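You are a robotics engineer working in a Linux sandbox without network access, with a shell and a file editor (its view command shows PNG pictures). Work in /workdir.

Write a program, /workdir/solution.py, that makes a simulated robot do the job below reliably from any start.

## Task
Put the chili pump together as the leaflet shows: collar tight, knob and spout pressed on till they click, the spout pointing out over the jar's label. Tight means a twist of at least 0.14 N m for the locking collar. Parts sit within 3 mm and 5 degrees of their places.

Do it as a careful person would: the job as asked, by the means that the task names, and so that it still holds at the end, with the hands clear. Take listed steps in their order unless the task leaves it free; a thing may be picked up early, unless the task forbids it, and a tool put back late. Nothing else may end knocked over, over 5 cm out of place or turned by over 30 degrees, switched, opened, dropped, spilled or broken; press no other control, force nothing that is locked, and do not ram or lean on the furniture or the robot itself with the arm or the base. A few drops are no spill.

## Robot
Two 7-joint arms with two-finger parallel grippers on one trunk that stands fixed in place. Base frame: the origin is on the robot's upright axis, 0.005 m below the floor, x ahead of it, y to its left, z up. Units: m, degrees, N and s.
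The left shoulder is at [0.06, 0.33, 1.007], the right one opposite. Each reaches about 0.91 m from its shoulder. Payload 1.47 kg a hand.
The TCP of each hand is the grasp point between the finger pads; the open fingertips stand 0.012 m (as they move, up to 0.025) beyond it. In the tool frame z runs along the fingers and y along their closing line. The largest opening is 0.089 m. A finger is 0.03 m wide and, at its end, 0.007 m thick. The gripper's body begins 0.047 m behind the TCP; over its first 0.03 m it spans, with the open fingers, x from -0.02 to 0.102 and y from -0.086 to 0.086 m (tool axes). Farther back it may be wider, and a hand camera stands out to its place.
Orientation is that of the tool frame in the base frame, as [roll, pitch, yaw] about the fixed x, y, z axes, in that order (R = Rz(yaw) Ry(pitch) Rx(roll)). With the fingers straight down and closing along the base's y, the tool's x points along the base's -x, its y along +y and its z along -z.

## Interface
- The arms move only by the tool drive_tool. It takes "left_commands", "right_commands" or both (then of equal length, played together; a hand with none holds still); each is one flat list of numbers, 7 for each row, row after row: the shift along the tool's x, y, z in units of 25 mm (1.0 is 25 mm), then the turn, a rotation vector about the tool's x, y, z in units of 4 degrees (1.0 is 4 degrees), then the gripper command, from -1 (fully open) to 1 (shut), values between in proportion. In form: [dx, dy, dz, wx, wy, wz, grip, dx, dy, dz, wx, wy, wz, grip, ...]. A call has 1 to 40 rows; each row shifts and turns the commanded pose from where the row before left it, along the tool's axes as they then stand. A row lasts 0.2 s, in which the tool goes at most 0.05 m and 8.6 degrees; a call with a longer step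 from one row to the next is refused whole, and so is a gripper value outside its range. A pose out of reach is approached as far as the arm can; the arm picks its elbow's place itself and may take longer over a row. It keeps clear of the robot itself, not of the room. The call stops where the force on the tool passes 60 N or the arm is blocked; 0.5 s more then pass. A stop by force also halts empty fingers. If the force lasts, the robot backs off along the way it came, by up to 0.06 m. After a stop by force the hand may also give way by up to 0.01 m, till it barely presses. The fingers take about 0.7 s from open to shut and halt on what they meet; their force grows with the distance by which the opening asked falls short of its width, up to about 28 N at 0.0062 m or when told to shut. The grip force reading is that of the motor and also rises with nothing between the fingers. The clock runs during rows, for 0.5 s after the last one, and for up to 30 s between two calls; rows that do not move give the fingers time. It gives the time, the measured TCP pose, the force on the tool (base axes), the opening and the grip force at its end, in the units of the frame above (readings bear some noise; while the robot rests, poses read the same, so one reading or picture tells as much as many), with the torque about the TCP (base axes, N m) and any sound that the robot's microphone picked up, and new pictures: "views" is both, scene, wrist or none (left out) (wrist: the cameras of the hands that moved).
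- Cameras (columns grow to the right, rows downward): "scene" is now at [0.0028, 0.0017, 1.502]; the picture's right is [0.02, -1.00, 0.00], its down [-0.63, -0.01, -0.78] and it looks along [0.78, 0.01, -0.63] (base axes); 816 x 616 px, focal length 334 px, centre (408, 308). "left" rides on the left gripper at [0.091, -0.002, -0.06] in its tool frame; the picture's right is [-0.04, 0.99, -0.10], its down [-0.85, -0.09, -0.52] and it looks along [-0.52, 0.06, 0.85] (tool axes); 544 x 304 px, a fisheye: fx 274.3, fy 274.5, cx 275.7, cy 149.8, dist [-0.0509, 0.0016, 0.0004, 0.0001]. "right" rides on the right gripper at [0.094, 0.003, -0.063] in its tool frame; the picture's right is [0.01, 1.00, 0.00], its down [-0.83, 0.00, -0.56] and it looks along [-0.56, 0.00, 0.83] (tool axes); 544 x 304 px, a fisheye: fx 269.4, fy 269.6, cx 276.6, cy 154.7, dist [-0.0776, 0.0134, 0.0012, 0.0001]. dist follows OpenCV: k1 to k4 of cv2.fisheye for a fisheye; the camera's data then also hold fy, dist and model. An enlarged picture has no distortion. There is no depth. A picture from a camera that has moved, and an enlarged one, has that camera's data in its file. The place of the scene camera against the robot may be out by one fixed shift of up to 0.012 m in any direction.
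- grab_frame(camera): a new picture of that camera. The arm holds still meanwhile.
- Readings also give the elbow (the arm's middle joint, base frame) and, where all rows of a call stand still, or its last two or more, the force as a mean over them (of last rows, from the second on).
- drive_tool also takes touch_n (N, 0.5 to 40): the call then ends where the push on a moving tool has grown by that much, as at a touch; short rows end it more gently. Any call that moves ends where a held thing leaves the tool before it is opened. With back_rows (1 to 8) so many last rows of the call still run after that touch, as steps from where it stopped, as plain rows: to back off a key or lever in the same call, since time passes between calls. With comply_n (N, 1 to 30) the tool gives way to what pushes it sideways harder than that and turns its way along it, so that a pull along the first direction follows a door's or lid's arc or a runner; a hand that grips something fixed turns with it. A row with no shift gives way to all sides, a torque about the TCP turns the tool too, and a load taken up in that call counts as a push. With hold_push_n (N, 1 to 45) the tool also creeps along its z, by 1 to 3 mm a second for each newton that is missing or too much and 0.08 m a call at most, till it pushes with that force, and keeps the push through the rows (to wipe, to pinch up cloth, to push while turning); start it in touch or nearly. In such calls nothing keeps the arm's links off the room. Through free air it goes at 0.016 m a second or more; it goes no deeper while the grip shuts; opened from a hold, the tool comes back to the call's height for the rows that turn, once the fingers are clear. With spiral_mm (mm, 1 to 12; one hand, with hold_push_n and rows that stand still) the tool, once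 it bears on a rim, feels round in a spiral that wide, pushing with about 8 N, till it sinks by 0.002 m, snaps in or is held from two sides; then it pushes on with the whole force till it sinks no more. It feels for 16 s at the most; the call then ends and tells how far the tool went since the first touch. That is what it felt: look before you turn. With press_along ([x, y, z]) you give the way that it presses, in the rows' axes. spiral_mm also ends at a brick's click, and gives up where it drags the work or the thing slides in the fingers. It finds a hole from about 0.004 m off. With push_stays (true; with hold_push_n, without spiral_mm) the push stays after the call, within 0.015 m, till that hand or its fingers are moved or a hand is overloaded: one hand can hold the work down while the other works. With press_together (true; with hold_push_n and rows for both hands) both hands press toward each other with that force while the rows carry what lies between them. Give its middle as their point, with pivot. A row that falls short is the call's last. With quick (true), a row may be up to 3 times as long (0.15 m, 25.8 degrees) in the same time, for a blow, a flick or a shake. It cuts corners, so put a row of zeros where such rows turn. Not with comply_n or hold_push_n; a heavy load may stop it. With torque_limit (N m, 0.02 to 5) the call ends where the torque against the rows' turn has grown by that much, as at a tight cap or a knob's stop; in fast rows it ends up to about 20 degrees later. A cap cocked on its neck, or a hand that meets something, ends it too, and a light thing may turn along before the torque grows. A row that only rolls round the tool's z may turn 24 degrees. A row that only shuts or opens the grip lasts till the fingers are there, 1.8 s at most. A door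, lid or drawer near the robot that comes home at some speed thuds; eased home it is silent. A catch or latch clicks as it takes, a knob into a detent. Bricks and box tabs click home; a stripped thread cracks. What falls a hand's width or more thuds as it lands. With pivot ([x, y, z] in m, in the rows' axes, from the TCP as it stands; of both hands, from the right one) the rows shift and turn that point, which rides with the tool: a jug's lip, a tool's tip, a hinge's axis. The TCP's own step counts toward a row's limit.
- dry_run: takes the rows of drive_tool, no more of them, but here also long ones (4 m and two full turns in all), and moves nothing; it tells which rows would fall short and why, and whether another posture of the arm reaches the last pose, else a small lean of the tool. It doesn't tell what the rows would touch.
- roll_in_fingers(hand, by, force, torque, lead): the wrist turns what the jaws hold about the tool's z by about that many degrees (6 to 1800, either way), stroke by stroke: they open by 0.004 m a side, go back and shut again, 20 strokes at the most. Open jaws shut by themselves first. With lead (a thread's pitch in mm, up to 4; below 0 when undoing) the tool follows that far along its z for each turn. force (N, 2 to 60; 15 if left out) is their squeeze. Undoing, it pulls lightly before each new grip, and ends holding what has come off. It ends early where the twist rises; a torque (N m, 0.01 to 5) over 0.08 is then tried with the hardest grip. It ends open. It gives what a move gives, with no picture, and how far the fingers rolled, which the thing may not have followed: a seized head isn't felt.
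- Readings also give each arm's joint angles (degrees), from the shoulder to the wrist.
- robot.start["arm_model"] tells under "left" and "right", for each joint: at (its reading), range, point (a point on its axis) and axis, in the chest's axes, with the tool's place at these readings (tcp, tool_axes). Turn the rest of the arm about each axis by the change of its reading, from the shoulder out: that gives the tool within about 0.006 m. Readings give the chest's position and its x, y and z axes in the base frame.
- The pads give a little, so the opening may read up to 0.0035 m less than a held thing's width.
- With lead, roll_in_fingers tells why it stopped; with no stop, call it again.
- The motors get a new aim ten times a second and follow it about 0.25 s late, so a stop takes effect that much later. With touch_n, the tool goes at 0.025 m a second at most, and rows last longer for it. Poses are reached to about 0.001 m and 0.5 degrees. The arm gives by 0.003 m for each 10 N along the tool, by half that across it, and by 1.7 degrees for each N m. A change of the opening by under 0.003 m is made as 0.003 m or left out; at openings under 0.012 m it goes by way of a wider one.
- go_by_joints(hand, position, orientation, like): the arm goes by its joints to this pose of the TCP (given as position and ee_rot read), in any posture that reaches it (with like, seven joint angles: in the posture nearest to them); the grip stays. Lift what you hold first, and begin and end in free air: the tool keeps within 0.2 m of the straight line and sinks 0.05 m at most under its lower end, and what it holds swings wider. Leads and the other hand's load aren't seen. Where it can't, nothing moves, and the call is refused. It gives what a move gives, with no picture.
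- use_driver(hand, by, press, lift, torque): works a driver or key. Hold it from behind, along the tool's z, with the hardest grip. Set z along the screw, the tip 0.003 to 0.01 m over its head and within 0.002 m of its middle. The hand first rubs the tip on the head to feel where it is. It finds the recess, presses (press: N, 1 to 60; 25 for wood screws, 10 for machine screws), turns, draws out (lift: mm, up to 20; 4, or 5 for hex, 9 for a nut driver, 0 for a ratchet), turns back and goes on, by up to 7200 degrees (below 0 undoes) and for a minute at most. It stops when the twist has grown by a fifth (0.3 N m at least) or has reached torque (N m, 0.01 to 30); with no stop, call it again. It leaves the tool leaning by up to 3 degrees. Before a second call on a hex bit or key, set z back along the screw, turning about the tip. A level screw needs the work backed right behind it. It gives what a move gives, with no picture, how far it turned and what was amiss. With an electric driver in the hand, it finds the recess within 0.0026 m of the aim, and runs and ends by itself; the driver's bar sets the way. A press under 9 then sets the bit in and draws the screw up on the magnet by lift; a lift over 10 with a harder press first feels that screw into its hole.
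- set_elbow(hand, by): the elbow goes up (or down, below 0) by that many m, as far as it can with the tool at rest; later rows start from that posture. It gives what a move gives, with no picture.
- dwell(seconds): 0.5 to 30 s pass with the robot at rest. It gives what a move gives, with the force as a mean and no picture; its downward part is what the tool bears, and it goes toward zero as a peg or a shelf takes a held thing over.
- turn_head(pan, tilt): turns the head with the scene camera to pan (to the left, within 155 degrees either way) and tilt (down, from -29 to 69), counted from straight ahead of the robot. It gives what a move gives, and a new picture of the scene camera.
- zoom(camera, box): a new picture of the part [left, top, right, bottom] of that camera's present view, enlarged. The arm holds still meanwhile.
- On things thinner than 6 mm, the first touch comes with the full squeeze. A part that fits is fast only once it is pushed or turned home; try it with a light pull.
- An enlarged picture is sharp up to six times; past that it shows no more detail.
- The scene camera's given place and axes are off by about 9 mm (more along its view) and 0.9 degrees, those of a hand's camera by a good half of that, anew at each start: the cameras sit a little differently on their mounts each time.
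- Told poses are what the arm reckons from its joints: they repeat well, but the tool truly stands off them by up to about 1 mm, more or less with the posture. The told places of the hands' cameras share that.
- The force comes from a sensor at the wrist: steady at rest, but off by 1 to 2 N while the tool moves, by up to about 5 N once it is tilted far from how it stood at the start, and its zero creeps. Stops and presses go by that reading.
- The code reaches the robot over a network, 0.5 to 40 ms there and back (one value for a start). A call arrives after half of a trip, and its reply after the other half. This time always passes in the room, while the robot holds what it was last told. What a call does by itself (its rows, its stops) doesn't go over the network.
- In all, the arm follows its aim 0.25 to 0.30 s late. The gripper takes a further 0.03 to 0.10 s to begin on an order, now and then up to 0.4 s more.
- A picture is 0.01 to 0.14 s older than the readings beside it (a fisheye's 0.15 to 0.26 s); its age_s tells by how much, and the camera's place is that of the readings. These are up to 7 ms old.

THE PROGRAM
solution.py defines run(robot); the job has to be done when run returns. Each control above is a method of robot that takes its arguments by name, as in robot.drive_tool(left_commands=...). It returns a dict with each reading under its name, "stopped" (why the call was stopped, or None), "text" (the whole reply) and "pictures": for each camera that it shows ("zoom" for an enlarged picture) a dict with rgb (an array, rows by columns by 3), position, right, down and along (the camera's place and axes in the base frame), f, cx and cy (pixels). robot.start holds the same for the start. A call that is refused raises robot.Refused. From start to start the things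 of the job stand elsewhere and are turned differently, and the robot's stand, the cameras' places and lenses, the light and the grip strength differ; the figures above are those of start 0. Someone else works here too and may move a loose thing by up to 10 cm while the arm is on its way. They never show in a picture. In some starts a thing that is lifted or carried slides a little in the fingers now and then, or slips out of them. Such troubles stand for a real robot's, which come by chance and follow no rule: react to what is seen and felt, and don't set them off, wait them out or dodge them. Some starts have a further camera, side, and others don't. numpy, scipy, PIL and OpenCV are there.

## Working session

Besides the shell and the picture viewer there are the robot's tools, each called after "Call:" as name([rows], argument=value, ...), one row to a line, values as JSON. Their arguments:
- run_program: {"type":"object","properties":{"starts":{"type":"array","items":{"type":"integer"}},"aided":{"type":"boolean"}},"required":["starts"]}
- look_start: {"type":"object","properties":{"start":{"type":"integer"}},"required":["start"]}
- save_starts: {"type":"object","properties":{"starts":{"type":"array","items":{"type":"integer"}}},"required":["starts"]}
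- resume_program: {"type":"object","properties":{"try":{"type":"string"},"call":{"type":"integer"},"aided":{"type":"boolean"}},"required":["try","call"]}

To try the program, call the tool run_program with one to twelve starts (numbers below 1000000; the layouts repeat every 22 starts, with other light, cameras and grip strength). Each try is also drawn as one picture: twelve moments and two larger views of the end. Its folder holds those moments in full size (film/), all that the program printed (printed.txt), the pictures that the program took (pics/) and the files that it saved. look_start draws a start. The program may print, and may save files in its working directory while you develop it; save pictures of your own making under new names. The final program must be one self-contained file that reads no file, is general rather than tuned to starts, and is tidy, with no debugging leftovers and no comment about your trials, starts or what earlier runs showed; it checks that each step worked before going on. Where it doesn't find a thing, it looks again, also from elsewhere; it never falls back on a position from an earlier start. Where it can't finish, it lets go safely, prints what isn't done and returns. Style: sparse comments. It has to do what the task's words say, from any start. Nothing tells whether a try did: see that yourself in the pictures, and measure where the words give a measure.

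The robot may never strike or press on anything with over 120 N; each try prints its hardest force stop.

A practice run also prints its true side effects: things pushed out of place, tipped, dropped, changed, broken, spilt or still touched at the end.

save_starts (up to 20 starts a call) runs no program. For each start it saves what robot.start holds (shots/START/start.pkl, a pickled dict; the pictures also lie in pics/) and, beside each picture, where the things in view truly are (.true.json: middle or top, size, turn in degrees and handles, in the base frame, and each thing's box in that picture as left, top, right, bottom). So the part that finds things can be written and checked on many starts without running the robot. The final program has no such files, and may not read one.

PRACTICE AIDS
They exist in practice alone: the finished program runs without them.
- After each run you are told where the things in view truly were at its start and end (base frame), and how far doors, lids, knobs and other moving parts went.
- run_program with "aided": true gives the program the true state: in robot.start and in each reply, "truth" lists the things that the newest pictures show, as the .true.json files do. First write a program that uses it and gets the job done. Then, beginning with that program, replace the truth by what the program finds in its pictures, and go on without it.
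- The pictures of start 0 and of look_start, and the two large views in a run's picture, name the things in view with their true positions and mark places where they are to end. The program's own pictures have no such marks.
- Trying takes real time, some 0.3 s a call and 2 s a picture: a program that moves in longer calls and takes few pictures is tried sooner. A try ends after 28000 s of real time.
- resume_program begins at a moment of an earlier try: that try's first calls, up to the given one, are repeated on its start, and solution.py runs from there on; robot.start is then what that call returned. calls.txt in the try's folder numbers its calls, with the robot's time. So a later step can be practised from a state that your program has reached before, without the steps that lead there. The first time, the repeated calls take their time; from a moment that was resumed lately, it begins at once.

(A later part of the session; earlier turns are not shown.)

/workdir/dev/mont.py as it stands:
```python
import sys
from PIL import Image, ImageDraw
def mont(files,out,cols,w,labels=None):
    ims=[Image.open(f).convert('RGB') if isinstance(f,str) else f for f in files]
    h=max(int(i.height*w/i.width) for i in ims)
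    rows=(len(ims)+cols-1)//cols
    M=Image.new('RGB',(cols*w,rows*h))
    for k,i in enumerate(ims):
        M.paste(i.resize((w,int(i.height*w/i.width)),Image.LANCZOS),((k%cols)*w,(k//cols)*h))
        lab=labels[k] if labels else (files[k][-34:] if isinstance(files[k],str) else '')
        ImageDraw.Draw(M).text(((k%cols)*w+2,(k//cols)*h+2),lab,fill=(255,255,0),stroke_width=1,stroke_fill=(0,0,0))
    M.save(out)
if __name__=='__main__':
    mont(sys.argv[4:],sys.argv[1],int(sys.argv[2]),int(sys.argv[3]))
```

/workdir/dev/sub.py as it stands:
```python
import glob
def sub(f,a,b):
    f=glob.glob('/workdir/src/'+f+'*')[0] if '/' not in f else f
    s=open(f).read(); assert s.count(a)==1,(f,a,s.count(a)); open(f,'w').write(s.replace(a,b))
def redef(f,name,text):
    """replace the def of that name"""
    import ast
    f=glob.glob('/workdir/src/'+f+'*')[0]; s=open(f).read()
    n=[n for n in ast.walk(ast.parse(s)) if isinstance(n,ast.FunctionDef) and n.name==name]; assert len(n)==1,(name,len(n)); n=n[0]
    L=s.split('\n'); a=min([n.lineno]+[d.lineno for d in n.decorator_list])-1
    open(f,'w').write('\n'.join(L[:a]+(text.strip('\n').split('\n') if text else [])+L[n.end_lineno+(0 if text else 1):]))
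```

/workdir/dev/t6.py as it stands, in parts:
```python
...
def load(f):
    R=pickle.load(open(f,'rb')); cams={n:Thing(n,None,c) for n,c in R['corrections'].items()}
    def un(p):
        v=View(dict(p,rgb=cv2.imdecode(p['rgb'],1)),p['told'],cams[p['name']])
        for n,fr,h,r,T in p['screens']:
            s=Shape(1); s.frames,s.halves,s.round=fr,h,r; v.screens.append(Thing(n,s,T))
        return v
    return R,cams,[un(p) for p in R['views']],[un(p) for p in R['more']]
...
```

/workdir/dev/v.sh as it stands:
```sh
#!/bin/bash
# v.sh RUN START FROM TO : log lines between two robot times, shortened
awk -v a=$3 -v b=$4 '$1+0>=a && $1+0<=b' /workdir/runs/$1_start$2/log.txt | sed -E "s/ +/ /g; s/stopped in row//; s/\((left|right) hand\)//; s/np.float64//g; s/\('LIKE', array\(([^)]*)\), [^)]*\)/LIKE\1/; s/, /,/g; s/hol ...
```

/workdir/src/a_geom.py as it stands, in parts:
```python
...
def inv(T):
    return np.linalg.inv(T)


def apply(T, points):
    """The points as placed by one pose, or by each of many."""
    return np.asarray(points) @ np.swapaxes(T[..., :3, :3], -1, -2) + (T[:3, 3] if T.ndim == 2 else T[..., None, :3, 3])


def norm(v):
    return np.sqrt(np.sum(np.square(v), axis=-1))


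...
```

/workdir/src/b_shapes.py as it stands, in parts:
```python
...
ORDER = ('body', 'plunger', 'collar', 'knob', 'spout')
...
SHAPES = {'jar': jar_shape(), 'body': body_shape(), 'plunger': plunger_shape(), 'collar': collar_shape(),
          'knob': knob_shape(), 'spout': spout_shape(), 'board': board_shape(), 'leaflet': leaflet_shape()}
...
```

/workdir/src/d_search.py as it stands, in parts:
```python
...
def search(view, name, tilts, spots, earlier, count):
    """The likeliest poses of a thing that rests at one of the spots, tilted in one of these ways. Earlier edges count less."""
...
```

View /workdir/runs/045_start129/film.png

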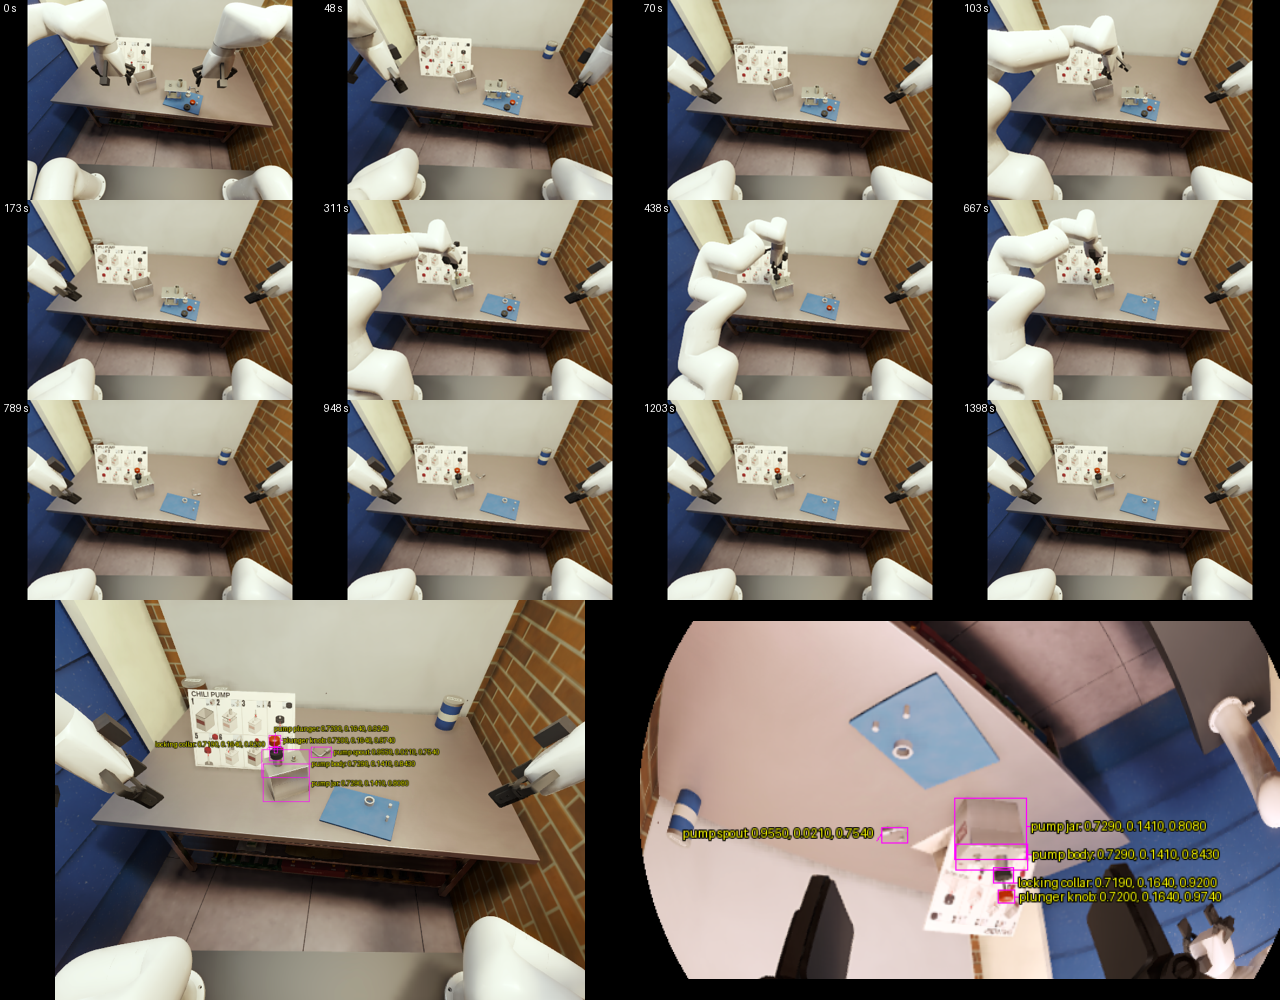

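```bash
cd /workdir; dev/v.sh 045 129 760 840 210 | head -50; echo; dev/v.sh 045 128 195 300 210 | head -60
```

```text
 761.6 . r 18 {touch_n: 4} [0.7085,-0.2651,0.7933] [-178.6,-71.5,88.4] F [0.3,0.4,0.2] M [0.05,0.0,0.02] w 0.0218  14 : TOUCH
 762.6 . r 7 {touch_n: 4} [0.7085,-0.2651,0.7933] [-178.6,-71.5,88.4] F [0.5,0.7,0.4] M [0.06,-0.02,0.01] w 0.0218  3 : TOUCH
 763.8 . r 2 [0.7086,-0.2651,0.7933] [-178.6,-71.5,88.9] F [0.2,0.6,-0.4] M [0.03,0.0,0.02] w 0.0339
 765.6 . r 6 [0.7083,-0.3225,0.8121] [-178.5,-71.5,88.8] F [0.2,0.2,-0.3] M [0.03,0.01,0.01] w 0.0339
 765.6 advance -> (spout,False,array([ 0.3585,-0.0829,160.1908,-113.6808])) 26.0s
 765.6 advance spout
 765.6 check -> body 0.87 [0.7289 0.1397 0.7626] lean 0.0@-15 x@23.2 d085 0.1s
 765.6 check -> spout 0.31 [ 0.7128 -0.2506 0.807 ] lean 161.1@109 x@-93.8 d086 0.1s
 765.6 travel right [ 0.34 -0.3301 1.147 ] lean 155.0@47 x@-138.9
 767.1 . r 0 LIKE[ -23.,72.,7.,51.,57.,94.,-125.] [0.7084,-0.3225,0.8121] [-178.7,-71.5,88.9] F [0.4,-0.1,-0.3] M [0.04,0.01,0.05] w 0.0339
 775.6 . r 40 [0.5691,-0.3256,1.0847] [-128.8,-8.3,-0.4] F [0.2,0.5,-0.5] M [0.02,0.01,0.02] w 0.0339
 784.2 . r 40 [0.3407,-0.3293,1.1474] [177.8,24.6,-139.0] F [0.2,0.3,-0.3] M [-0.02,0.0,-0.01] w 0.0339
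 785.0 . r 1 [0.3408,-0.3293,1.1473] [177.7,24.6,-139.0] F [0.1,0.3,-0.3] M [-0.02,0.0,-0.02] w 0.0339
 786.3 . r 2 [0.34,-0.3294,1.147] [177.8,24.7,-139.0] F [0.1,0.2,-0.4] M [-0.01,-0.01,-0.01] w 0.0889
 786.3 check -> spout 0.28 [ 0.7145 -0.2513 0.8049] lean 164.4@114 x@-92.3 d087 0.1s
 786.3 check -> spout 0.26 [ 0.7139 -0.251 0.8047] lean 165.6@112 x@-90.9 d088 0.1s
 786.3 best_guess -> spout odd0 [ 0.74 -0.24 0.75] h=None 0.69 2.5s
 786.3 check -> spout 0.75 [ 0.7156 -0.2929 0.7599] lean 100.4@93 x@-92.3 d089 0.1s
 786.3 seek -> 0.75 old 0.024 2.7s
 786.3 pick w089
 786.3 pick -> (right,(4.57),[ 0.7146 -0.2656 0.776 ] lean 139.6@-88 x@-86.5,[0.7236 0.0994 0.9036] lean 120.0@23 x@-156.8) 0.1s
 790.9 . r 2 [0.34,-0.3294,1.1471] [177.8,24.7,-139.0] F [0.0,0.3,-0.3] M [-0.02,-0.01,-0.02] w 0.0335
 790.9 travel right [ 0.7135 -0.2267 0.8217] lean 139.6@-88 x@-86.5
 792.0 . r 0 LIKE[-24.,-48.,3.,131.,25.,88.,117.] [0.3397,-0.33,1.147] [177.7,24.7,-139.1] F [0.0,0.3,-0.3] M [-0.02,-0.01,-0.02] w 0.0335
 800.6 . r 40 [0.7138,-0.2264,0.8216] [178.8,-40.3,-86.5] F [0.0,0.5,-0.3] M [-0.08,-0.01,-0.01] w 0.0335
 800.6 check -> spout 0.77 [ 0.7161 -0.2923 0.7602] lean 99.1@94 x@-83.5 d090 0.9s
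 802.9 . r 4 [0.7118,-0.2443,0.804] [-179.3,-39.2,-86.8] F [0.1,0.4,-0.2] M [-0.06,0.01,-0.02] w 0.0335
 806.1 . r 13 {touch_n: 5} [0.7149,-0.2646,0.7767] [-179.4,-39.2,-86.8] F [0.0,0.5,0.7] M [-0.08,0.01,-0.01] w 0.0335
 807.2 . r 2 [0.7147,-0.2644,0.7771] [-179.5,-39.2,-86.8] F [-0.9,0.7,0.9] M [-0.09,0.03,-0.01] w 0.0218
 809.0 . r 6 [0.715,-0.2645,0.8112] [-179.4,-39.2,-86.8] F [-0.1,0.4,-0.6] M [-0.09,-0.01,-0.01] w 0.0218
 809.0 look_at_load -> 0.79 [ 0.7168 -0.2924 0.7956] lean 99.3@94 x@-108.0 d091 0.1s
 809.0 place w091
 809.0 place -> ([0.7239 0.1008 0.9046] lean 119.9@19 x@-161.2,np.True_) 0.0s
 809.0 travel right [0.7239 0.1008 1.0246] lean 119.9@19 x@-161.2
 810.5 . r 0 LIKE[ 10.,57.,14.,62.,-50.,80.,124.] [0.7147,-0.2645,0.811] [-179.6,-39.2,-86.6] F [-0.1,0.3,-0.5] M [-0.07,-0.01,0.0] w 0.0218
 811.5 . r 0 LIKE[ 18.,56.,0.,63.,-40.,76.,120.] [0.715,-0.2647,0.8116] [-179.4,-39.1,-86.8] F [-0.1,0.6,-0.4] M [-0.1,-0.01,-0.01] w 0.0218
 820.1 . r 40 [0.7197,-0.0881,0.9148] [150.4,-9.5,53.7] F [-0.1,0.1,-0.4] M [-0.02,-0.03,-0.02] w 0.0218
 822.5 . r 40 [0.721,-0.0222,0.9523] [142.0,8.1,100.3] F [0.0,0.4,-0.4] M [-0.05,-0.02,-0.05] w 0.0 heard: thud  11 : the held thing left the tool
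 822.5 TROUBLE in travel the spout is not in the fingers
 822.5 let_go 
 822.5 advance spout
 822.5 check -> body 0.87 [0.7291 0.1396 0.7626] lean 0.0@-25 x@23.2 d092 0.1s
 822.5 check -> spout 0.18 [ 0.7352 -0.0107 0.9295] lean 51.7@-112 x@-43.1 d093 0.1s
 822.5 travel right [ 0.34 -0.3301 1.147 ] lean 155.0@47 x@-138.9
 831.5 . r 40 [0.4946,-0.2054,1.1059] [-154.4,-12.4,-43.0] F [0.1,0.2,-0.2] M [-0.02,0.01,-0.02] w 0.0
 837.9 . r 29 [0.3402,-0.3303,1.1465] [177.6,24.9,-138.8] F [0.1,0.3,-0.3] M [0.0,0.01,-0.02] w 0.0
 839.4 . r 2 [0.3402,-0.3303,1.1464] [177.6,24.9,-138.8] F [0.1,0.2,-0.3] M [0.0,0.01,-0.02] w 0.0889
 839.4 check -> spout 0.06 [ 0.7389 -0.007 0.9288] lean 58.2@-101 x@-32.4 d094 0.1s
 839.4 check -> spout 0.06 [ 0.7367 -0.0099 0.9252] lean 53.5@-100 x@-35.8 d095 0.1s
 839.4 best_guess -> spout odd0 [ 0.71 -0.04 0.75] h=None 0.75 2.6s

 207.1 . r 2 [0.3395,-0.33,1.1465] [177.8,24.8,-138.1] F [0.2,0.1,0.4] M [-0.01,0.04,0.0] w 0.0442
 207.1 travel right [0.7039 0.1033 0.9031] lean 157.4@21 x@72.4
 208.3 . r 0 LIKE[-25.,-48.,3.,131.,25.,88.,116.] [0.3391,-0.33,1.1466] [177.7,24.8,-138.1] F [0.1,0.2,0.5] M [-0.05,0.03,0.0] w 0.0442
 216.8 . r 40 [0.6697,0.0618,0.9993] [169.5,-20.0,52.4] F [0.1,-0.3,0.4] M [0.03,0.0,0.02] w 0.0442
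 220.6 . r 16 [0.7038,0.1036,0.9036] [162.6,-14.6,72.3] F [0.0,0.1,0.5] M [-0.03,0.01,0.02] w 0.0442
 220.6 check -> jar 0.78 [0.6836 0.1987 0.7377] lean 0.0@32 x@86.7 d014 0.1s
 220.6 check -> body 0.80 [0.6854 0.0084 0.7594] lean 56.4@79 x@-101.0 d015 0.1s
 222.2 . r 4 [0.7128,0.1062,0.8809] [162.6,-14.6,72.3] F [0.1,0.1,0.5] M [-0.03,0.01,0.01] w 0.0442
 225.3 . r 13 {touch_n: 5} [0.7251,0.1116,0.8485] [162.8,-15.0,72.2] F [0.0,0.1,0.5] M [-0.03,0.01,0.02] w 0.0442
 226.5 . r 2 [0.725,0.1117,0.8486] [162.8,-15.0,72.3] F [0.4,0.6,0.5] M [-0.06,0.04,0.06] w 0.0317
 231.0 . r 20 [0.7014,-0.0202,0.9106] [179.8,-69.7,59.6] F [0.1,0.5,-1.3] M [-0.09,-0.02,-0.01] w 0.0314
 231.0 look_at_load -> 0.79 [ 0.6839 -0.0047 0.7696] lean 1.3@81 x@-103.4 d016 0.2s
 231.0 place w016
 231.0 place -> ([ 0.6646 -0.3634 0.8798] lean 109.1@-92 x@-93.4,np.False_) 6.2s
 231.0 set_down 
 231.0 travel right [ 0.6646 -0.3634 0.9148] lean 109.1@-92 x@-93.4
 231.0 NOWAY w016
 231.0 TROUBLE in travel there is no clear way
 231.0 let_go 
 231.0 set_down 
 231.0 travel right [ 0.8392 -0.0327 0.9118] lean 109.1@-17 x@-18.4
 231.0 NOWAY w016
 231.0 TROUBLE in travel there is no clear way
 245.6 . r 40 {touch_n: 4} [0.7015,-0.02,0.8868] [-180.0,-70.2,59.4] F [0.1,0.5,0.7] M [-0.06,-0.12,-0.04] w 0.0314  11 : TOUCH
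 246.8 . r 40 {touch_n: 4} [0.701,-0.0206,0.8866] [179.7,-70.6,59.7] F [0.4,0.3,1.0] M [-0.03,-0.03,-0.01] w 0.0314  3 : TOUCH
 247.9 . r 2 [0.7011,-0.0206,0.8868] [-179.8,-69.9,59.2] F [0.1,0.4,0.6] M [-0.07,0.02,-0.01] w 0.0435
 249.8 . r 7 [0.6725,-0.0692,0.9067] [-179.9,-69.9,59.2] F [0.1,0.7,0.4] M [-0.07,0.0,-0.03] w 0.0435
 249.8 advance body
 249.8 check -> jar 0.77 [0.683 0.1984 0.7371] lean 0.0@31 x@86.6 d017 0.1s
 249.8 check -> body 0.82 [ 0.6842 -0.0024 0.7461] lean 0.0@10 x@-103.9 d018 0.1s
 249.8 pick w018
 249.8 pick -> (left,(3.83),[ 0.7091 -0.0143 0.8961] lean 160.0@-84 x@96.1,[0.6563 0.2056 0.9031] lean 160.0@107 x@-73.4) 0.1s
 251.6 . l 2 [0.3398,0.3295,1.147] [-177.7,24.9,145.8] F [-0.4,1.1,-1.4] M [-0.2,-0.11,-0.02] w 0.0435
 251.6 travel left [0.7069 0.0061 0.9525] lean 160.0@-84 x@96.1
 251.6 travel right [ 0.3399 -0.3302 1.147 ] lean 155.0@47 x@-138.1
 252.9 . r 0 LIKE[-47.,73.,72.,117.,-24.,-6.,-56.] [0.6727,-0.069,0.907] [-179.8,-69.9,59.2] F [0.1,0.6,0.6] M [-0.08,0.01,-0.02] w 0.0435
 261.5 . r 40 [0.4617,-0.2336,1.1064] [-142.8,19.5,-58.8] F [0.0,0.4,0.4] M [-0.06,-0.01,-0.02] w 0.0435
 267.0 . r 25 [0.34,-0.3301,1.1473] [177.9,24.8,-138.0] F [0.2,0.2,0.4] M [-0.03,0.02,0.0] w 0.0435
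 268.4 . r 2 [0.34,-0.33,1.1472] [177.9,24.8,-138.0] F [0.3,0.1,0.4] M [-0.03,0.04,0.02] w 0.089
 276.6 . l 38 [0.7061,0.0063,0.9518] [-179.9,19.9,96.4] F [-0.1,0.8,-0.5] M [-0.13,-0.01,0.0] w 0.0435
 276.6 check -> body 0.85 [ 0.6845 -0.0029 0.7457] lean 0.0@74 x@-104.0 d019 0.1s
 278.0 . l 4 [0.7086,-0.0029,0.9291] [-179.9,19.9,95.9] F [0.1,0.9,-0.6] M [-0.15,0.01,-0.01] w 0.0435
 281.2 . l 13 {touch_n: 5} [0.71,-0.0149,0.8953] [179.9,20.1,95.8] F [0.1,0.7,-0.9] M [-0.14,0.02,-0.01] w 0.0435
 282.3 . l 2 [0.71,-0.0147,0.8955] [180.0,20.1,95.8] F [0.5,1.0,-0.7] M [-0.15,0.08,-0.04] w 0.0314
 284.1 . l 6 [0.7098,-0.0149,0.9301] [179.9,20.1,95.8] F [0.0,1.0,-2.7] M [-0.19,-0.03,-0.01] w 0.0314
 284.1 look_at_load -> 0.77 [ 0.6862 -0.0044 0.7802] lean 0.8@149 x@-102.8 d020 0.2s
 284.1 place w020
 284.1 place -> ([0.6561 0.2057 0.9027] lean 160.4@104 x@-74.5,np.True_) 0.0s
 284.1 travel left [0.6561 0.2057 1.0277] lean 160.4@104 x@-74.5
 286.0 . l 0 LIKE[ 14.,54.,20.,49.,1.,68.,120.] [0.7097,-0.0152,0.93] [179.9,20.1,95.8] F [-0.4,0.9,-3.0] M [-0.18,-0.08,0.01] w 0.0314
 287.0 . l 0 LIKE[ 20.,53.,6.,48.,13.,69.,115.] [0.7096,-0.0153,0.9301] [179.9,20.1,95.7] F [0.1,0.9,-2.7] M [-0.2,-0.03,-0.01] w 0.0314
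 295.6 . l 40 [0.5385,0.2055,1.1024] [-179.2,19.7,-49.6] F [0.5,0.4,-1.5] M [-0.08,0.14,0.02] w 0.0314
```

```bash
cd /workdir; grep -n -B8 -A6 -E "passed|60 N|force on the tool" runs/045_start136/log.txt | sed -E "s/ +/ /g" | cut -c1-260 | head -40
```

```text
334- 569.8 . l 7 {'touch_n': 4} [0.7085, 0.1186, 1.0115] [-179.9, -14.0, -30.2] F [-0.4, 0.5, 0.7] M [-0.06, -0.03, -0.03] w 0.0 stopped in row 5 (left hand): TOUCH
335- 571.0 . l 6 {'touch_n': 4} [0.7088, 0.1181, 1.0115] [-179.9, -13.9, -30.2] F [-0.4, 1.0, 1.2] M [-0.09, -0.05, -0.03] w 0.0 stopped in row 4 (left hand): TOUCH
336- 571.0 snap 
337- 574.0 . l 12 {'hold_push_n': 8} [0.7083, 0.1188, 1.0113] [-179.7, -14.4, -30.2] F [0.1, 1.3, 7.6] M [-0.05, 0.07, -0.04] w 0.0
338- 577.0 . l 12 {'hold_push_n': 16} [0.7107, 0.1196, 1.0111] [179.9, -14.5, -30.1] F [-3.4, 1.1, 16.0] M [0.01, 0.18, -0.01] w 0.0
339- 580.0 . l 12 {'hold_push_n': 24} [0.7093, 0.1189, 1.0109] [-179.8, -15.2, -30.1] F [-0.9, 1.6, 23.5] M [0.04, 0.13, -0.03] w 0.0
340- 583.0 . l 12 {'hold_push_n': 31} [0.7093, 0.119, 1.0108] [-179.6, -15.7, -30.2] F [-1.4, 1.5, 31.3] M [0.07, 0.21, -0.03] w 0.0
341- 585.9 . l 12 {'hold_push_n': 36} [0.7081, 0.1195, 1.0107] [-179.5, -16.2, -30.1] F [-0.7, 1.3, 35.6] M [0.1, 0.23, -0.03] w 0.0
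342: 587.1 . l 12 {'hold_push_n': 39} [0.708, 0.1196, 1.0104] [-179.5, -16.2, -30.2] F [-0.2, 0.8, 2.6] M [-0.09, 0.03, -0.04] w 0.0 heard: snap stopped in row 4 (left hand): the force on the tool passed its limit at 60 N (the readings are from after the stop)
343- 588.9 . l 6 {'hold_push_n': np.float64(1.3)} [0.7086, 0.1198, 1.0105] [-179.5, -16.2, -30.2] F [-0.6, 0.6, 0.8] M [-0.07, -0.04, -0.03] w 0.0
344- 590.8 . l 7 [0.7081, 0.1194, 1.0504] [-179.5, -16.2, -30.2] F [-0.3, 0.7, -0.1] M [-0.1, -0.03, -0.03] w 0.0
345- 590.8 advance -> ('knob', False, array([0.0012, 0.0021, 0.4946, 0. ])) 1.2s
346- 590.8 advance knob
347- 590.8 check -> body 0.88 [0.7202 0.1406 0.7575] lean 0.0@35 x@136.2 d053 0.1s
348- 590.8 advance -> ('knob', True, array([0.0008, 0.0016, 0.5128, 0. ])) 0.2s
```

```bash
cd /workdir; cat dev/t5.py; cat dev/why.py; cat dev/lib.py | head -40
```

```text
# kinematic dry run of the whole job on recorded worlds
from t2 import *
class Fake:
    class Refused(Exception): pass
    def __init__(s,k):
        s.start=pickle.load(open(f'/workdir/shots/{k}/start.pkl','rb')); s.arms={a.name:a for a in getarms(k)}
        s.q={n:np.array(s.start[n+'_joint angles'],float) for n in s.arms}; s.T={n:a.chain(s.q[n][None])[2][0] for n,a in s.arms.items()}; s.w={n:OPEN for n in s.arms}; s.hold=0; s.log=[]
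    def rep(s):
        r=dict(text='',stopped=None)
        for n,a in s.arms.items():
            T=a.chain(s.q[n][None])[2][0]; r.update({n+'_position':T[:3,3],n+'_ee_rot':Rotation.from_matrix(T[:3,:3]).as_euler('xyz',True),n+'_joint angles':s.q[n],n+'_gripper_width':s.w[n]})
        return r
    def go_by_joints(s,hand,like,**k): s.q[hand]=np.array(like); s.T[hand]=s.arms[hand].chain(s.q[hand][None])[2][0]; return s.rep()
    def drive_tool(s,**k):
        n='left' if 'left_commands' in k else 'right'; a=s.arms[n]; worst=0
        for r in np.reshape(k[n+'_commands'],(-1,7)):
            G=s.T[n]@pose(rotation(np.radians(r[3:6]*4)),r[:3]*.025)
            for T in straight(s.T[n],G,.01,3)[1:]:
                for i in range(25):
                    q=a.follow(s.q[n][None],T)[0]; s.q[n]=np.clip(q,*a.ranges.T)
                    if (q==s.q[n]).all(): break
            s.T[n]=G; s.w[n]=max((1-r[6])/2*OPEN,s.hold); worst=max(worst,norm(offset(G,a.chain(s.q[n][None])[2][0])*[1,1,1,.1,.1,.1]))
        if worst>.004: s.log.append(f'LAG{worst*1000:.0f}')
        return s.rep()
def one(a):
    k,flip=a; R=Fake(k); J=Job(R); W=J.world; W0=world(k); t0=time.time(); log=R.log; rig=J.rig
    for arm in rig.arms: J.parked.discard(arm); J.park(arm)
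    W.things,W.table,W.walls=W0.things,W0.table,W0.walls; rng=np.random.default_rng(k+100*SEED)
    if SEED:
        for n in ('jar',*PARTS):
            for _ in range(50):
                t=W.things[n]; u=make(n,shift(*rng.uniform(-.07,.07,2))@shift(*t.middle)@turn('z',rng.uniform(-1,1)*(25 if n=='jar' else 180))@shift(*-t.middle)@t.pose); p=u.point(u.shape.points); pb=W.past_board(p[p[:,2]<p[:,2].min()+.012])
                u.pose=shift(z=W.level+BOARD_TOP*(pb<0).any()-p[:,2].min())@u.pose; p=u.point(u.shape.points)
                if ((pb<0).all() or (pb>0).all()) and min(o.distance(p).min() for o in W.besides(n))>-.0005 and min(o.distance(p).min() for o in W.besides(n,'board'))>.01 and inside(W.table,p).min()>.01: W.things[n]=u; break
    J.watch((W.things['jar'].middle+W.things['board'].middle)/2+.04*UP)
    J.find=lambda n:0; J.find_pump=lambda:0; J.eyes.confirm=lambda n:True; J.eyes.compare=lambda *a:[1]; J.look_at_load=J.feel_load
    co=J.close_on
    def close_on(arm,tool,w): R.hold=w; co(arm,tool,w)
    J.close_on=close_on
    def align(h): J.feel_load(); return W.seat(J.load.name)@J.load.grasp
    def sink(home): rig.move(J.load.arm,home); log.append('>'+pz(home)); return True
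    def bear(arm,n,h,*a): rig.clicked=True; log.append('B'+arm.name[0]+pz(h))
    def snap(arm,n,h,*a): rig.clicked=True; log.append('POKE'+arm.name[0]+pz(h))
    J.snap=snap
    def set_down(tool):
        L=J.load; n=L.name; J.travel(L.arm,shift(z=LIFT)@tool); rig.move(L.arm,tool); T=tool@inv(L.grasp); log.append(str(T[:2,3].round(2)))
        a=np.degrees(np.arctan2(-T[2,0],T[2,2])); d=(99*np.sign(a) if n=='spout' else round(a/90)*90)-a
        if abs(d)>30: log.append('TOP')
        L.grasp=inv(shift(*apply(T,SHAPES[n].middle)[:2],W.level+BOARD_TOP*(W.past_board(apply(T,SHAPES[n].middle)[None])[0]<0))@resting(SHAPES[n],pose(T[:3,:3])@turn('y',d)))@rig.tool(L.arm); return True
    def tighten():
        arm,g,w,sw=J.stroke('collar',{-165:0,-105:.4,-60:1,-30:3}); J.travel(arm,backed(W.things['collar'].pose@g)); J.tight=True; log.append(f'{arm.name[0]}{sw}')
    J.align,J.sink,J.bear,J.set_down,J.tighten=align,sink,bear,set_down,tighten; adv=J.advance; lf=J.lift
    def lift(): log.append(J.load.arm.name[0]+pz(rig.tool(J.load.arm))); lf()
    def advance(n):
        try: R.hold=0; return adv(n)
        except Trouble as e: log.append('!'+str(e)[:22].upper()); assert sum(l[0]=='!' for l in log)<4; raise
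    J.advance,J.lift=advance,lift
    for n in ORDER:
        if n in PARTS:
            log.append('|'+n[:2])
            if flip: t=W.things[n]; sp=W.free_spots(n)[0]; sp=sp[norm(sp-t.middle).argmin()]; t.pose=shift(*sp)@resting(t.shape,turn('z',rng.uniform(0,360))@turn('y',flip))
            try: J.install(n); continue
            except (Trouble,AssertionError): log.append('FAIL'); break
        W.things[n].pose=W.seat(n); W.fitted.append(n)
    else:
        try: J.park(*rig.arms)
        except Trouble: log.append('NOPARK')
    return f'{k:2} '+' '.join(log)+f' {time.time()-t0:.0f}s'
if __name__=='__main__':
  PARTS=os.environ.get('P',' '.join(ORDER)).split(); SEED=int(os.environ.get('S',0))
  for n in PARTS: grasps_of(n)
  import multiprocessing as mp
  with mp.Pool(2) as P:
    for o in P.imap(one,[(k,int(os.environ.get('F',0))) for k in [int(a) for a in sys.argv[1:]] or [k for k in range(22) if os.path.exists(f'../rec/w{k}.pkl')]]): print(o,flush=True)
from t2 import *
import collections
def why(W,arm,angles,start,goal,points,things,upright,*a):
    P=Planner(W,[arm]); tr=globals()['traced']; seen=[]
    def traced(k,u):
        t=tr(k,u); seen.append((k,t)); return t
    Planner.way.__globals__['traced']=traced
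    try: r=P.way(arm,angles,start,goal,points,things,upright,*a); print('OK',len(seen),len(r[0]))
    except Trouble: print('none')
    print('angles',angles,'start',np.round(arm.posture(start)[2:],3),'goal',np.round(arm.posture(goal)[2:],3),'ends',W.hand_clearance(np.array([start,goal]),points,things))
    rng=lambda m:''.join('x' if b.any() else '.' for b in np.array_split(m,24))
    for k,t in seen[:3]+seen[3::max(1,len(seen)//12)]:
        _,_,st,tw,be,ro=arm.posture(t); c=W.hand_clearance(t,points,things)
        print(f"up{k[1,2]-k[0,2]:.2f} pull{norm(k[1,:2]-k[0,:2]):.2f} spin{k[-1,6]-k[0,6]:4.0f} n{len(t)}",rng(np.isinf(arm.strain(t,1))),rng(~W.forearm_clear(arm,t,things)),rng(c<.022),f"st {st.min():.2f}-{st.max():.3f} tw {tw.max():.0f} be {be.min():.0f}-{be.max():.0f} ro {abs(ro).max():.0f} c {c.min():.3f}")
if __name__=='__main__':
    d=glob.glob(f'/workdir/runs/{sys.argv[1]}')[0]; s=int(d.split('start')[-1]); W=loadworld(f'{d}/w{sys.argv[2]}_way.pkl'); n,angles,start,goal,points,names,a=pickle.load(open(f'{d}/y{sys.argv[2]}.pkl','rb'))
    why(W,getarms(s)[n=='right'],angles,start,goal,points,[W.things[k] for k in names if k in W.things],*a)
import os; os.environ["OMP_NUM_THREADS"]=os.environ["OPENBLAS_NUM_THREADS"]="1"
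import glob,pickle,json,sys,os
for f in sorted(glob.glob('/workdir/src/*.py')): exec(compile(open(f).read(),f,'exec'))
from PIL import Image
sys.path.insert(0,'/workdir/dev')
from mont import mont
np.set_printoptions(precision=4,suppress=True,linewidth=170)
def campose(c):
    U,_,V=np.linalg.svd(np.array([c['right'],c['down'],c['along']]).T); return pose(U@V,c['position'])
def loadlog(d):
    L=pickle.load(open(d+'/log.pkl','rb'))
    for c in L: c['rgb']=cv2.imdecode(c['rgb'],1)
    return L
def draw(view,things,others=(),k=1):
    im=cv2.resize(view.rgb,None,fx=k,fy=k,interpolation=cv2.INTER_CUBIC)
    for t in things:
        _,_,px,n,_=view.trace(t,[*things,*others])
        for p in px: cv2.circle(im,tuple(int(v) for v in np.round(((p+.5)*k-.5)*16)),16,(0,255,0),-1,cv2.LINE_AA,4)
    return Image.fromarray(im)
def rundir(s): return glob.glob(f'/workdir/runs/00[345]_start{s}')[0]
def picview(f,doubt=(0,)*6):
    c=json.load(open(f.replace('.png','.json'))); c['rgb']=np.array(Image.open(f).convert('RGB'))
    return View(c,campose(c),Thing('cam',None,np.eye(4),doubt))
def truth(s):
    T={t['name'].split()[-1]:t for f in glob.glob(f'/workdir/shots/{s}/pics/*.true.json') for t in json.load(open(f))['things']}
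    if s: T.update({t['name'].split()[-1]:t for t in json.load(open(rundir(s)+'/truth.json'))})
    return T
def grid(ims,cols,f='/workdir/view/a.png',w=None):
    ims=[im if isinstance(im,Image.Image) else Image.fromarray(im) for im in ims]
    if w: ims=[im.resize((w,int(im.size[1]*w/im.size[0])),Image.LANCZOS) for im in ims]
    a,b=max(i.size[0] for i in ims),max(i.size[1] for i in ims)
    W=Image.new('RGB',(a*cols,b*((len(ims)+cols-1)//cols)))
    for i,im in enumerate(ims): W.paste(im,(a*(i%cols),b*(i//cols)))
    W.save(f)
```

```bash
cd /workdir; cat > dev/drops.py <<'EOF'
"""where natural drops happened and where the part was found next"""
import glob, re, sys, numpy as np
num=lambda s: np.array([float(x) for x in re.findall(r'-?\d+\.?\d*', s)])
for d in sorted(glob.glob('/workdir/runs/0[0-9][0-9]_start*')):
    try: L=open(d+'/log.txt').read().split('\n')
    except FileNotFoundError: continue
    if int(d.split('/')[-1][:3])<int(sys.argv[1]) or any('DROPPED' in l for l in L): continue
    level=None; last=''
    for i,l in enumerate(L):
        m=re.search(r'match_cameras -> \(True, (?:np.float64\()?([\d.]+)',l)
        if m: level=float(m[1])
        m=re.search(r'TROUBLE in (\w+) the (\w+) is not in the fingers',l)
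        if m:
            p=next(num(re.search(r'\[([^\]]*)\] \[[^\]]*\] F',x)[1]) for x in L[i::-1] if ' F [' in x)
            q=next((x for x in L[i:] if re.search(r'check -> %s 0\.[6-9]'%m[2],x) or 'gauge -> True' in x),'')
            mm=re.search(r'\[([^\]]*)\] lean',q); q=num(mm[1]) if mm else None
            print(d.split('/')[-1], l.split()[0], m[1], m[2], 'h %.2f'%(p[2]-level), p[:2], 'to', q, '' if q is None else 'dist %.2f'%np.linalg.norm((p-q)[:2]), open(d+'/printed.txt').read().strip().split('\n')[-1][:12])
EOF
python dev/drops.py 25
```

```text
028_start21 446.0 travel knob h 0.28 [0.662  0.0186] to None  Not done: kn
034_start3 539.2 travel spout h 0.11 [ 0.5833 -0.2436] to [ 0.5222 -0.2963  0.763 ] dist 0.08 The pump is 
034_start3 623.5 travel spout h 0.13 [ 0.5909 -0.3432] to [ 0.5923 -0.3064  0.7639] dist 0.04 The pump is 
034_start4 220.5 sink body h 0.21 [0.706  0.1342] to [0.7191 0.1615 0.7573] dist 0.03 The pump is 
036_start10 417.2 travel knob h 0.18 [ 0.6604 -0.0354] to [ 0.6848 -0.0678  0.7563] dist 0.04 The pump is 
036_start10 665.5 travel spout h 0.07 [ 0.7311 -0.3197] to [ 0.7353 -0.3084  0.7586] dist 0.01 The pump is 
036_start13 111.2 travel body h 0.23 [ 0.6053 -0.1064] to [ 0.6078 -0.1034  0.7464] dist 0.00 Not done: sp
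036_start13 487.9 travel knob h 0.16 [ 0.5972 -0.171 ] to [ 0.5998 -0.1791  0.7471] dist 0.01 Not done: sp
036_start13 691.5 travel spout h 0.28 [ 0.5939 -0.0619] to [0.6646 0.0464 0.737 ] dist 0.13 Not done: sp
037_start12 438.9 travel knob h 0.18 [0.7142 0.0127] to [0.8196 0.0123 0.7477] dist 0.11 The pump is 
037_start19 189.4 travel body h 0.31 [0.7029 0.1746] to None  Not done: bo
037_start20 625.5 travel spout h 0.09 [ 0.6434 -0.4102] to [ 0.6829 -0.3272  0.7541] dist 0.09 The pump is 
037_start21 489.1 look_at_load spout h 0.06 [ 0.6436 -0.2427] to [ 0.6512 -0.2705  0.7531] dist 0.03 The pump is 
037_start35 613.9 look_at_load spout h 0.08 [ 0.5836 -0.097 ] to [ 0.61   -0.0787  0.7579] dist 0.03 The pump is 
037_start6 622.7 look_at_load spout h 0.06 [ 0.6935 -0.2327] to [ 0.6995 -0.2144  0.7512] dist 0.02 The pump is 
037_start6 671.7 travel spout h 0.27 [0.6626 0.0054] to [ 0.6512 -0.0621  0.7662] dist 0.07 The pump is 
037_start6 745.2 travel spout h 0.12 [ 0.6305 -0.2633] to [ 0.5158 -0.4092  0.7514] dist 0.19 The pump is 
038_start101 521.7 look_at_load spout h 0.07 [ 0.6089 -0.3354] to [ 0.6329 -0.3308  0.7486] dist 0.02 Not done: sp
038_start101 578.9 travel spout h 0.10 [ 0.6012 -0.0938] to [ 0.6401 -0.133   0.7588] dist 0.06 Not done: sp
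038_start101 684.6 travel spout h 0.24 [0.6472 0.0751] to [0.8222 0.3534 0.7326] dist 0.33 Not done: sp
038_start24 588.1 look_at_load spout h 0.07 [ 0.6456 -0.3894] to [ 0.6579 -0.3552  0.7604] dist 0.04 The pump is 
038_start24 657.9 travel spout h 0.07 [ 0.6766 -0.3764] to [ 0.7602 -0.4591  0.7608] dist 0.12 The pump is 
038_start24 759.4 travel spout h 0.11 [ 0.6943 -0.376 ] to [ 0.6105 -0.3644  0.7607] dist 0.08 The pump is 
038_start24 868.2 look_at_load spout h 0.07 [ 0.6328 -0.0345] to [ 0.6462 -0.0595  0.7699] dist 0.03 The pump is 
038_start49 130.6 travel body h 0.28 [0.6727 0.0401] to [0.7136 0.0339 0.7824] dist 0.04 The pump is 
045_start129 607.5 travel knob h 0.15 [ 0.6051 -0.1066] to [ 0.6003 -0.1459  0.7555] dist 0.04 Not done: sp
045_start129 822.5 travel spout h 0.21 [ 0.721  -0.0222] to [ 0.9577 -0.0237  0.7579] dist 0.24 Not done: sp
045_start131 179.5 travel body h 0.24 [0.629  0.0288] to [0.6267 0.0383 0.7521] dist 0.01 The pump is 
045_start131 556.6 look_at_load knob h 0.08 [ 0.6907 -0.1331] to [ 0.6867 -0.1299  0.7528] dist 0.01 The pump is 
045_start133 589.9 look_at_load spout h 0.07 [ 0.6164 -0.0018] to [0.6363 0.0095 0.759 ] dist 0.02 The pump is 
045_start139 489.9 travel knob h 0.21 [ 0.6303 -0.043 ] to [ 0.6202 -0.075   0.7498] dist 0.03 The pump is 
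045_start139 697.5 travel spout h 0.14 [ 0.6603 -0.307 ] to [ 0.7469 -0.36    0.7532] dist 0.10 The pump is 
045_start139 819.7 look_at_load spout h 0.08 [ 0.5646 -0.0688] to [ 0.5361 -0.0883  0.7634] dist 0.03 The pump is 
045_start139 893.8 travel spout h 0.11 [ 0.5204 -0.0726] to [ 0.5291 -0.0865  0.7635] dist 0.02 The pump is 
045_start139 1037.3 travel spout h 0.20 [0.6366 0.2936] to [0.5837 0.3449 0.7531] dist 0.07 The pump is 
045_start139 1164.7 travel spout h 0.08 [0.6583 0.388 ] to [0.6563 0.4361 0.7528] dist 0.05 The pump is 
```

```bash
cd /workdir; cp -r src /tmp/src_045; cat > /tmp/e.py <<'EOF'
import sys; sys.path.insert(0,'/workdir/dev')
from sub import *
sub('/workdir/dev/t5.py',"    J.advance,J.lift=advance,lift\n","""    J.advance,J.lift=advance,lift
    dr=rig.drive; ex={n:np.zeros(2) for n in ORDER}
    def drive(arm,tools,**k):
        if J.load: h=apply(np.array(tools)@inv(J.load.grasp),SHAPES[J.load.name].points)[...,2].min(1)-W.level; ex[J.load.name]+=[.2*len(h),.2*np.clip((h-.06)/.1,0,None).sum()]
        return dr(arm,tools,**k)
    rig.drive=drive
""")
sub('/workdir/dev/t5.py',"+f' {time.time()-t0:.0f}s'","+f' {time.time()-t0:.0f}s EX '+' '.join('%.1f'%x for n in ORDER for x in ex[n])")
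EOF
python /tmp/e.py; cd dev; time python t5.py > /tmp/a0.txt 2>&1; cut -c1-330 /tmp/a0.txt | tail -8; cat > ex.sh <<'EOF'
#!/bin/bash
for f in "$@"; do echo "$f fails $(grep -c FAIL $f) troubles $(grep -o '!' $f | wc -l) lag $(grep -o LAG $f | wc -l) $(sed -E 's/.* ([0-9]+)s EX/\1/' $f | awk '{for(i=1;i<=NF;i++)s[i]+=$i} END{for(i=1;i<=11;i++)printf "%.1f ", s[i]/NR}')"; done
EOF
chmod +x ex.sh; ./ex.sh /tmp/a0.txt
```

```text
13 |bo r0@2 >0@-139 |pl r11@26 >10@37 |co r0@169 >0@-139 l-165 |kn r7@-17 >10@37 POKEl7@-30 |sp r14@62 [ 0.61 -0.08] l29@30 >70@-53 Bl10@-143 37s EX 18.6 8.9 7.8 5.9 8.8 8.9 7.6 7.5 21.8 21.3
14 |bo l20@-96 >20@-29 |pl l21@-43 >20@-14 |co l10@-77 >10@-14 l-105 |kn l18@-16 >20@-14 POKEl14@0 |sp r4@49 [0.62 0.04] l29@60 >70@-29 POKEl14@0 24s EX 15.0 6.7 8.2 6.2 8.8 8.9 8.6 8.7 24.6 22.4
15 |bo r21@10 >20@82 |pl r12@1 >10@38 |co r10@-15 >10@38 l-165 |kn r10@71 >10@38 POKEl7@-30 |sp r10@-41 [ 0.73 -0.17] l39@-15 >60@-98 Bl10@-7 25s EX 14.8 6.0 8.8 6.8 9.4 9.7 9.4 9.7 21.8 17.9
16 |bo l20@-72 >20@-111 |pl r22@-3 >20@42 |co r19@-47 >20@42 l-165 |kn r18@35 >20@42 POKEl7@-30 |sp r44@-37 [ 0.63 -0.09] r21@-75 [ 0.73 -0.36] TOP r1@75 [ 0.74 -0.4 ] r29@-75 >70@70 Bl0@125 66s EX 14.6 5.7 8.8 6.8 10.0 10.3 9.0 9.2 38.8 10.0
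17 |bo l0@-35 >0@-179 |pl l2@33 >0@-179 |co l0@-161 >0@-179 l-165 |kn l8@11 >10@1 POKEl7@-0 |sp l16@63 [0.62 0.48] l29@-45 >70@-89 Bl5@-179 34s EX 14.4 5.5 8.0 6.0 8.8 8.9 7.4 7.4 29.2 29.0
18 |bo r24@40 [ 0.69 -0.37] r40@85 >40@67 |pl l30@-30 >30@-48 |co r30@-30 >30@42 l-165 |kn l8@-20 >10@-17 POKEl7@-0 |sp r20@18 [ 0.67 -0.01] l29@30 >70@-93 Bl5@-1 42s EX 38.6 30.5 9.0 6.9 10.2 10.5 9.0 9.2 20.6 16.4
19 |bo l10@-2 [0.66 0.36] l10@-90 >10@28 |pl l21@-42 >20@-19 |co l10@-61 >10@-19 l-165 |kn l20@-93 >20@-19 POKEl7@-0 |sp r29@4 !THERE IS NO CLEAR WAY !NO HAND CAN TAKE THE S !NO HAND CAN TAKE THE S !NO HAND CAN TAKE THE S FAIL 132s EX 28.8 14.2 9.0 6.9 9.8 10.1 9.2 9.3 6.2 0.0
21 |bo l0@6 >0@146 |pl l11@-27 >10@-21 |co l1@169 >0@146 l-165 |kn r29@63 >30@39 POKEl7@-0 |sp l43@-73 >60@-22 Bl20@-112 13s EX 15.8 7.3 8.2 6.2 8.4 8.5 9.2 8.7 20.2 28.9
/tmp/a0.txt fails 1 troubles 4 lag 0 39.1 18.8 9.6 8.4 6.4 9.2 9.3 8.9 8.9 24.7 18.1 
real	7m45.234s
user	12m52.474s
sys	0m44.504s
```

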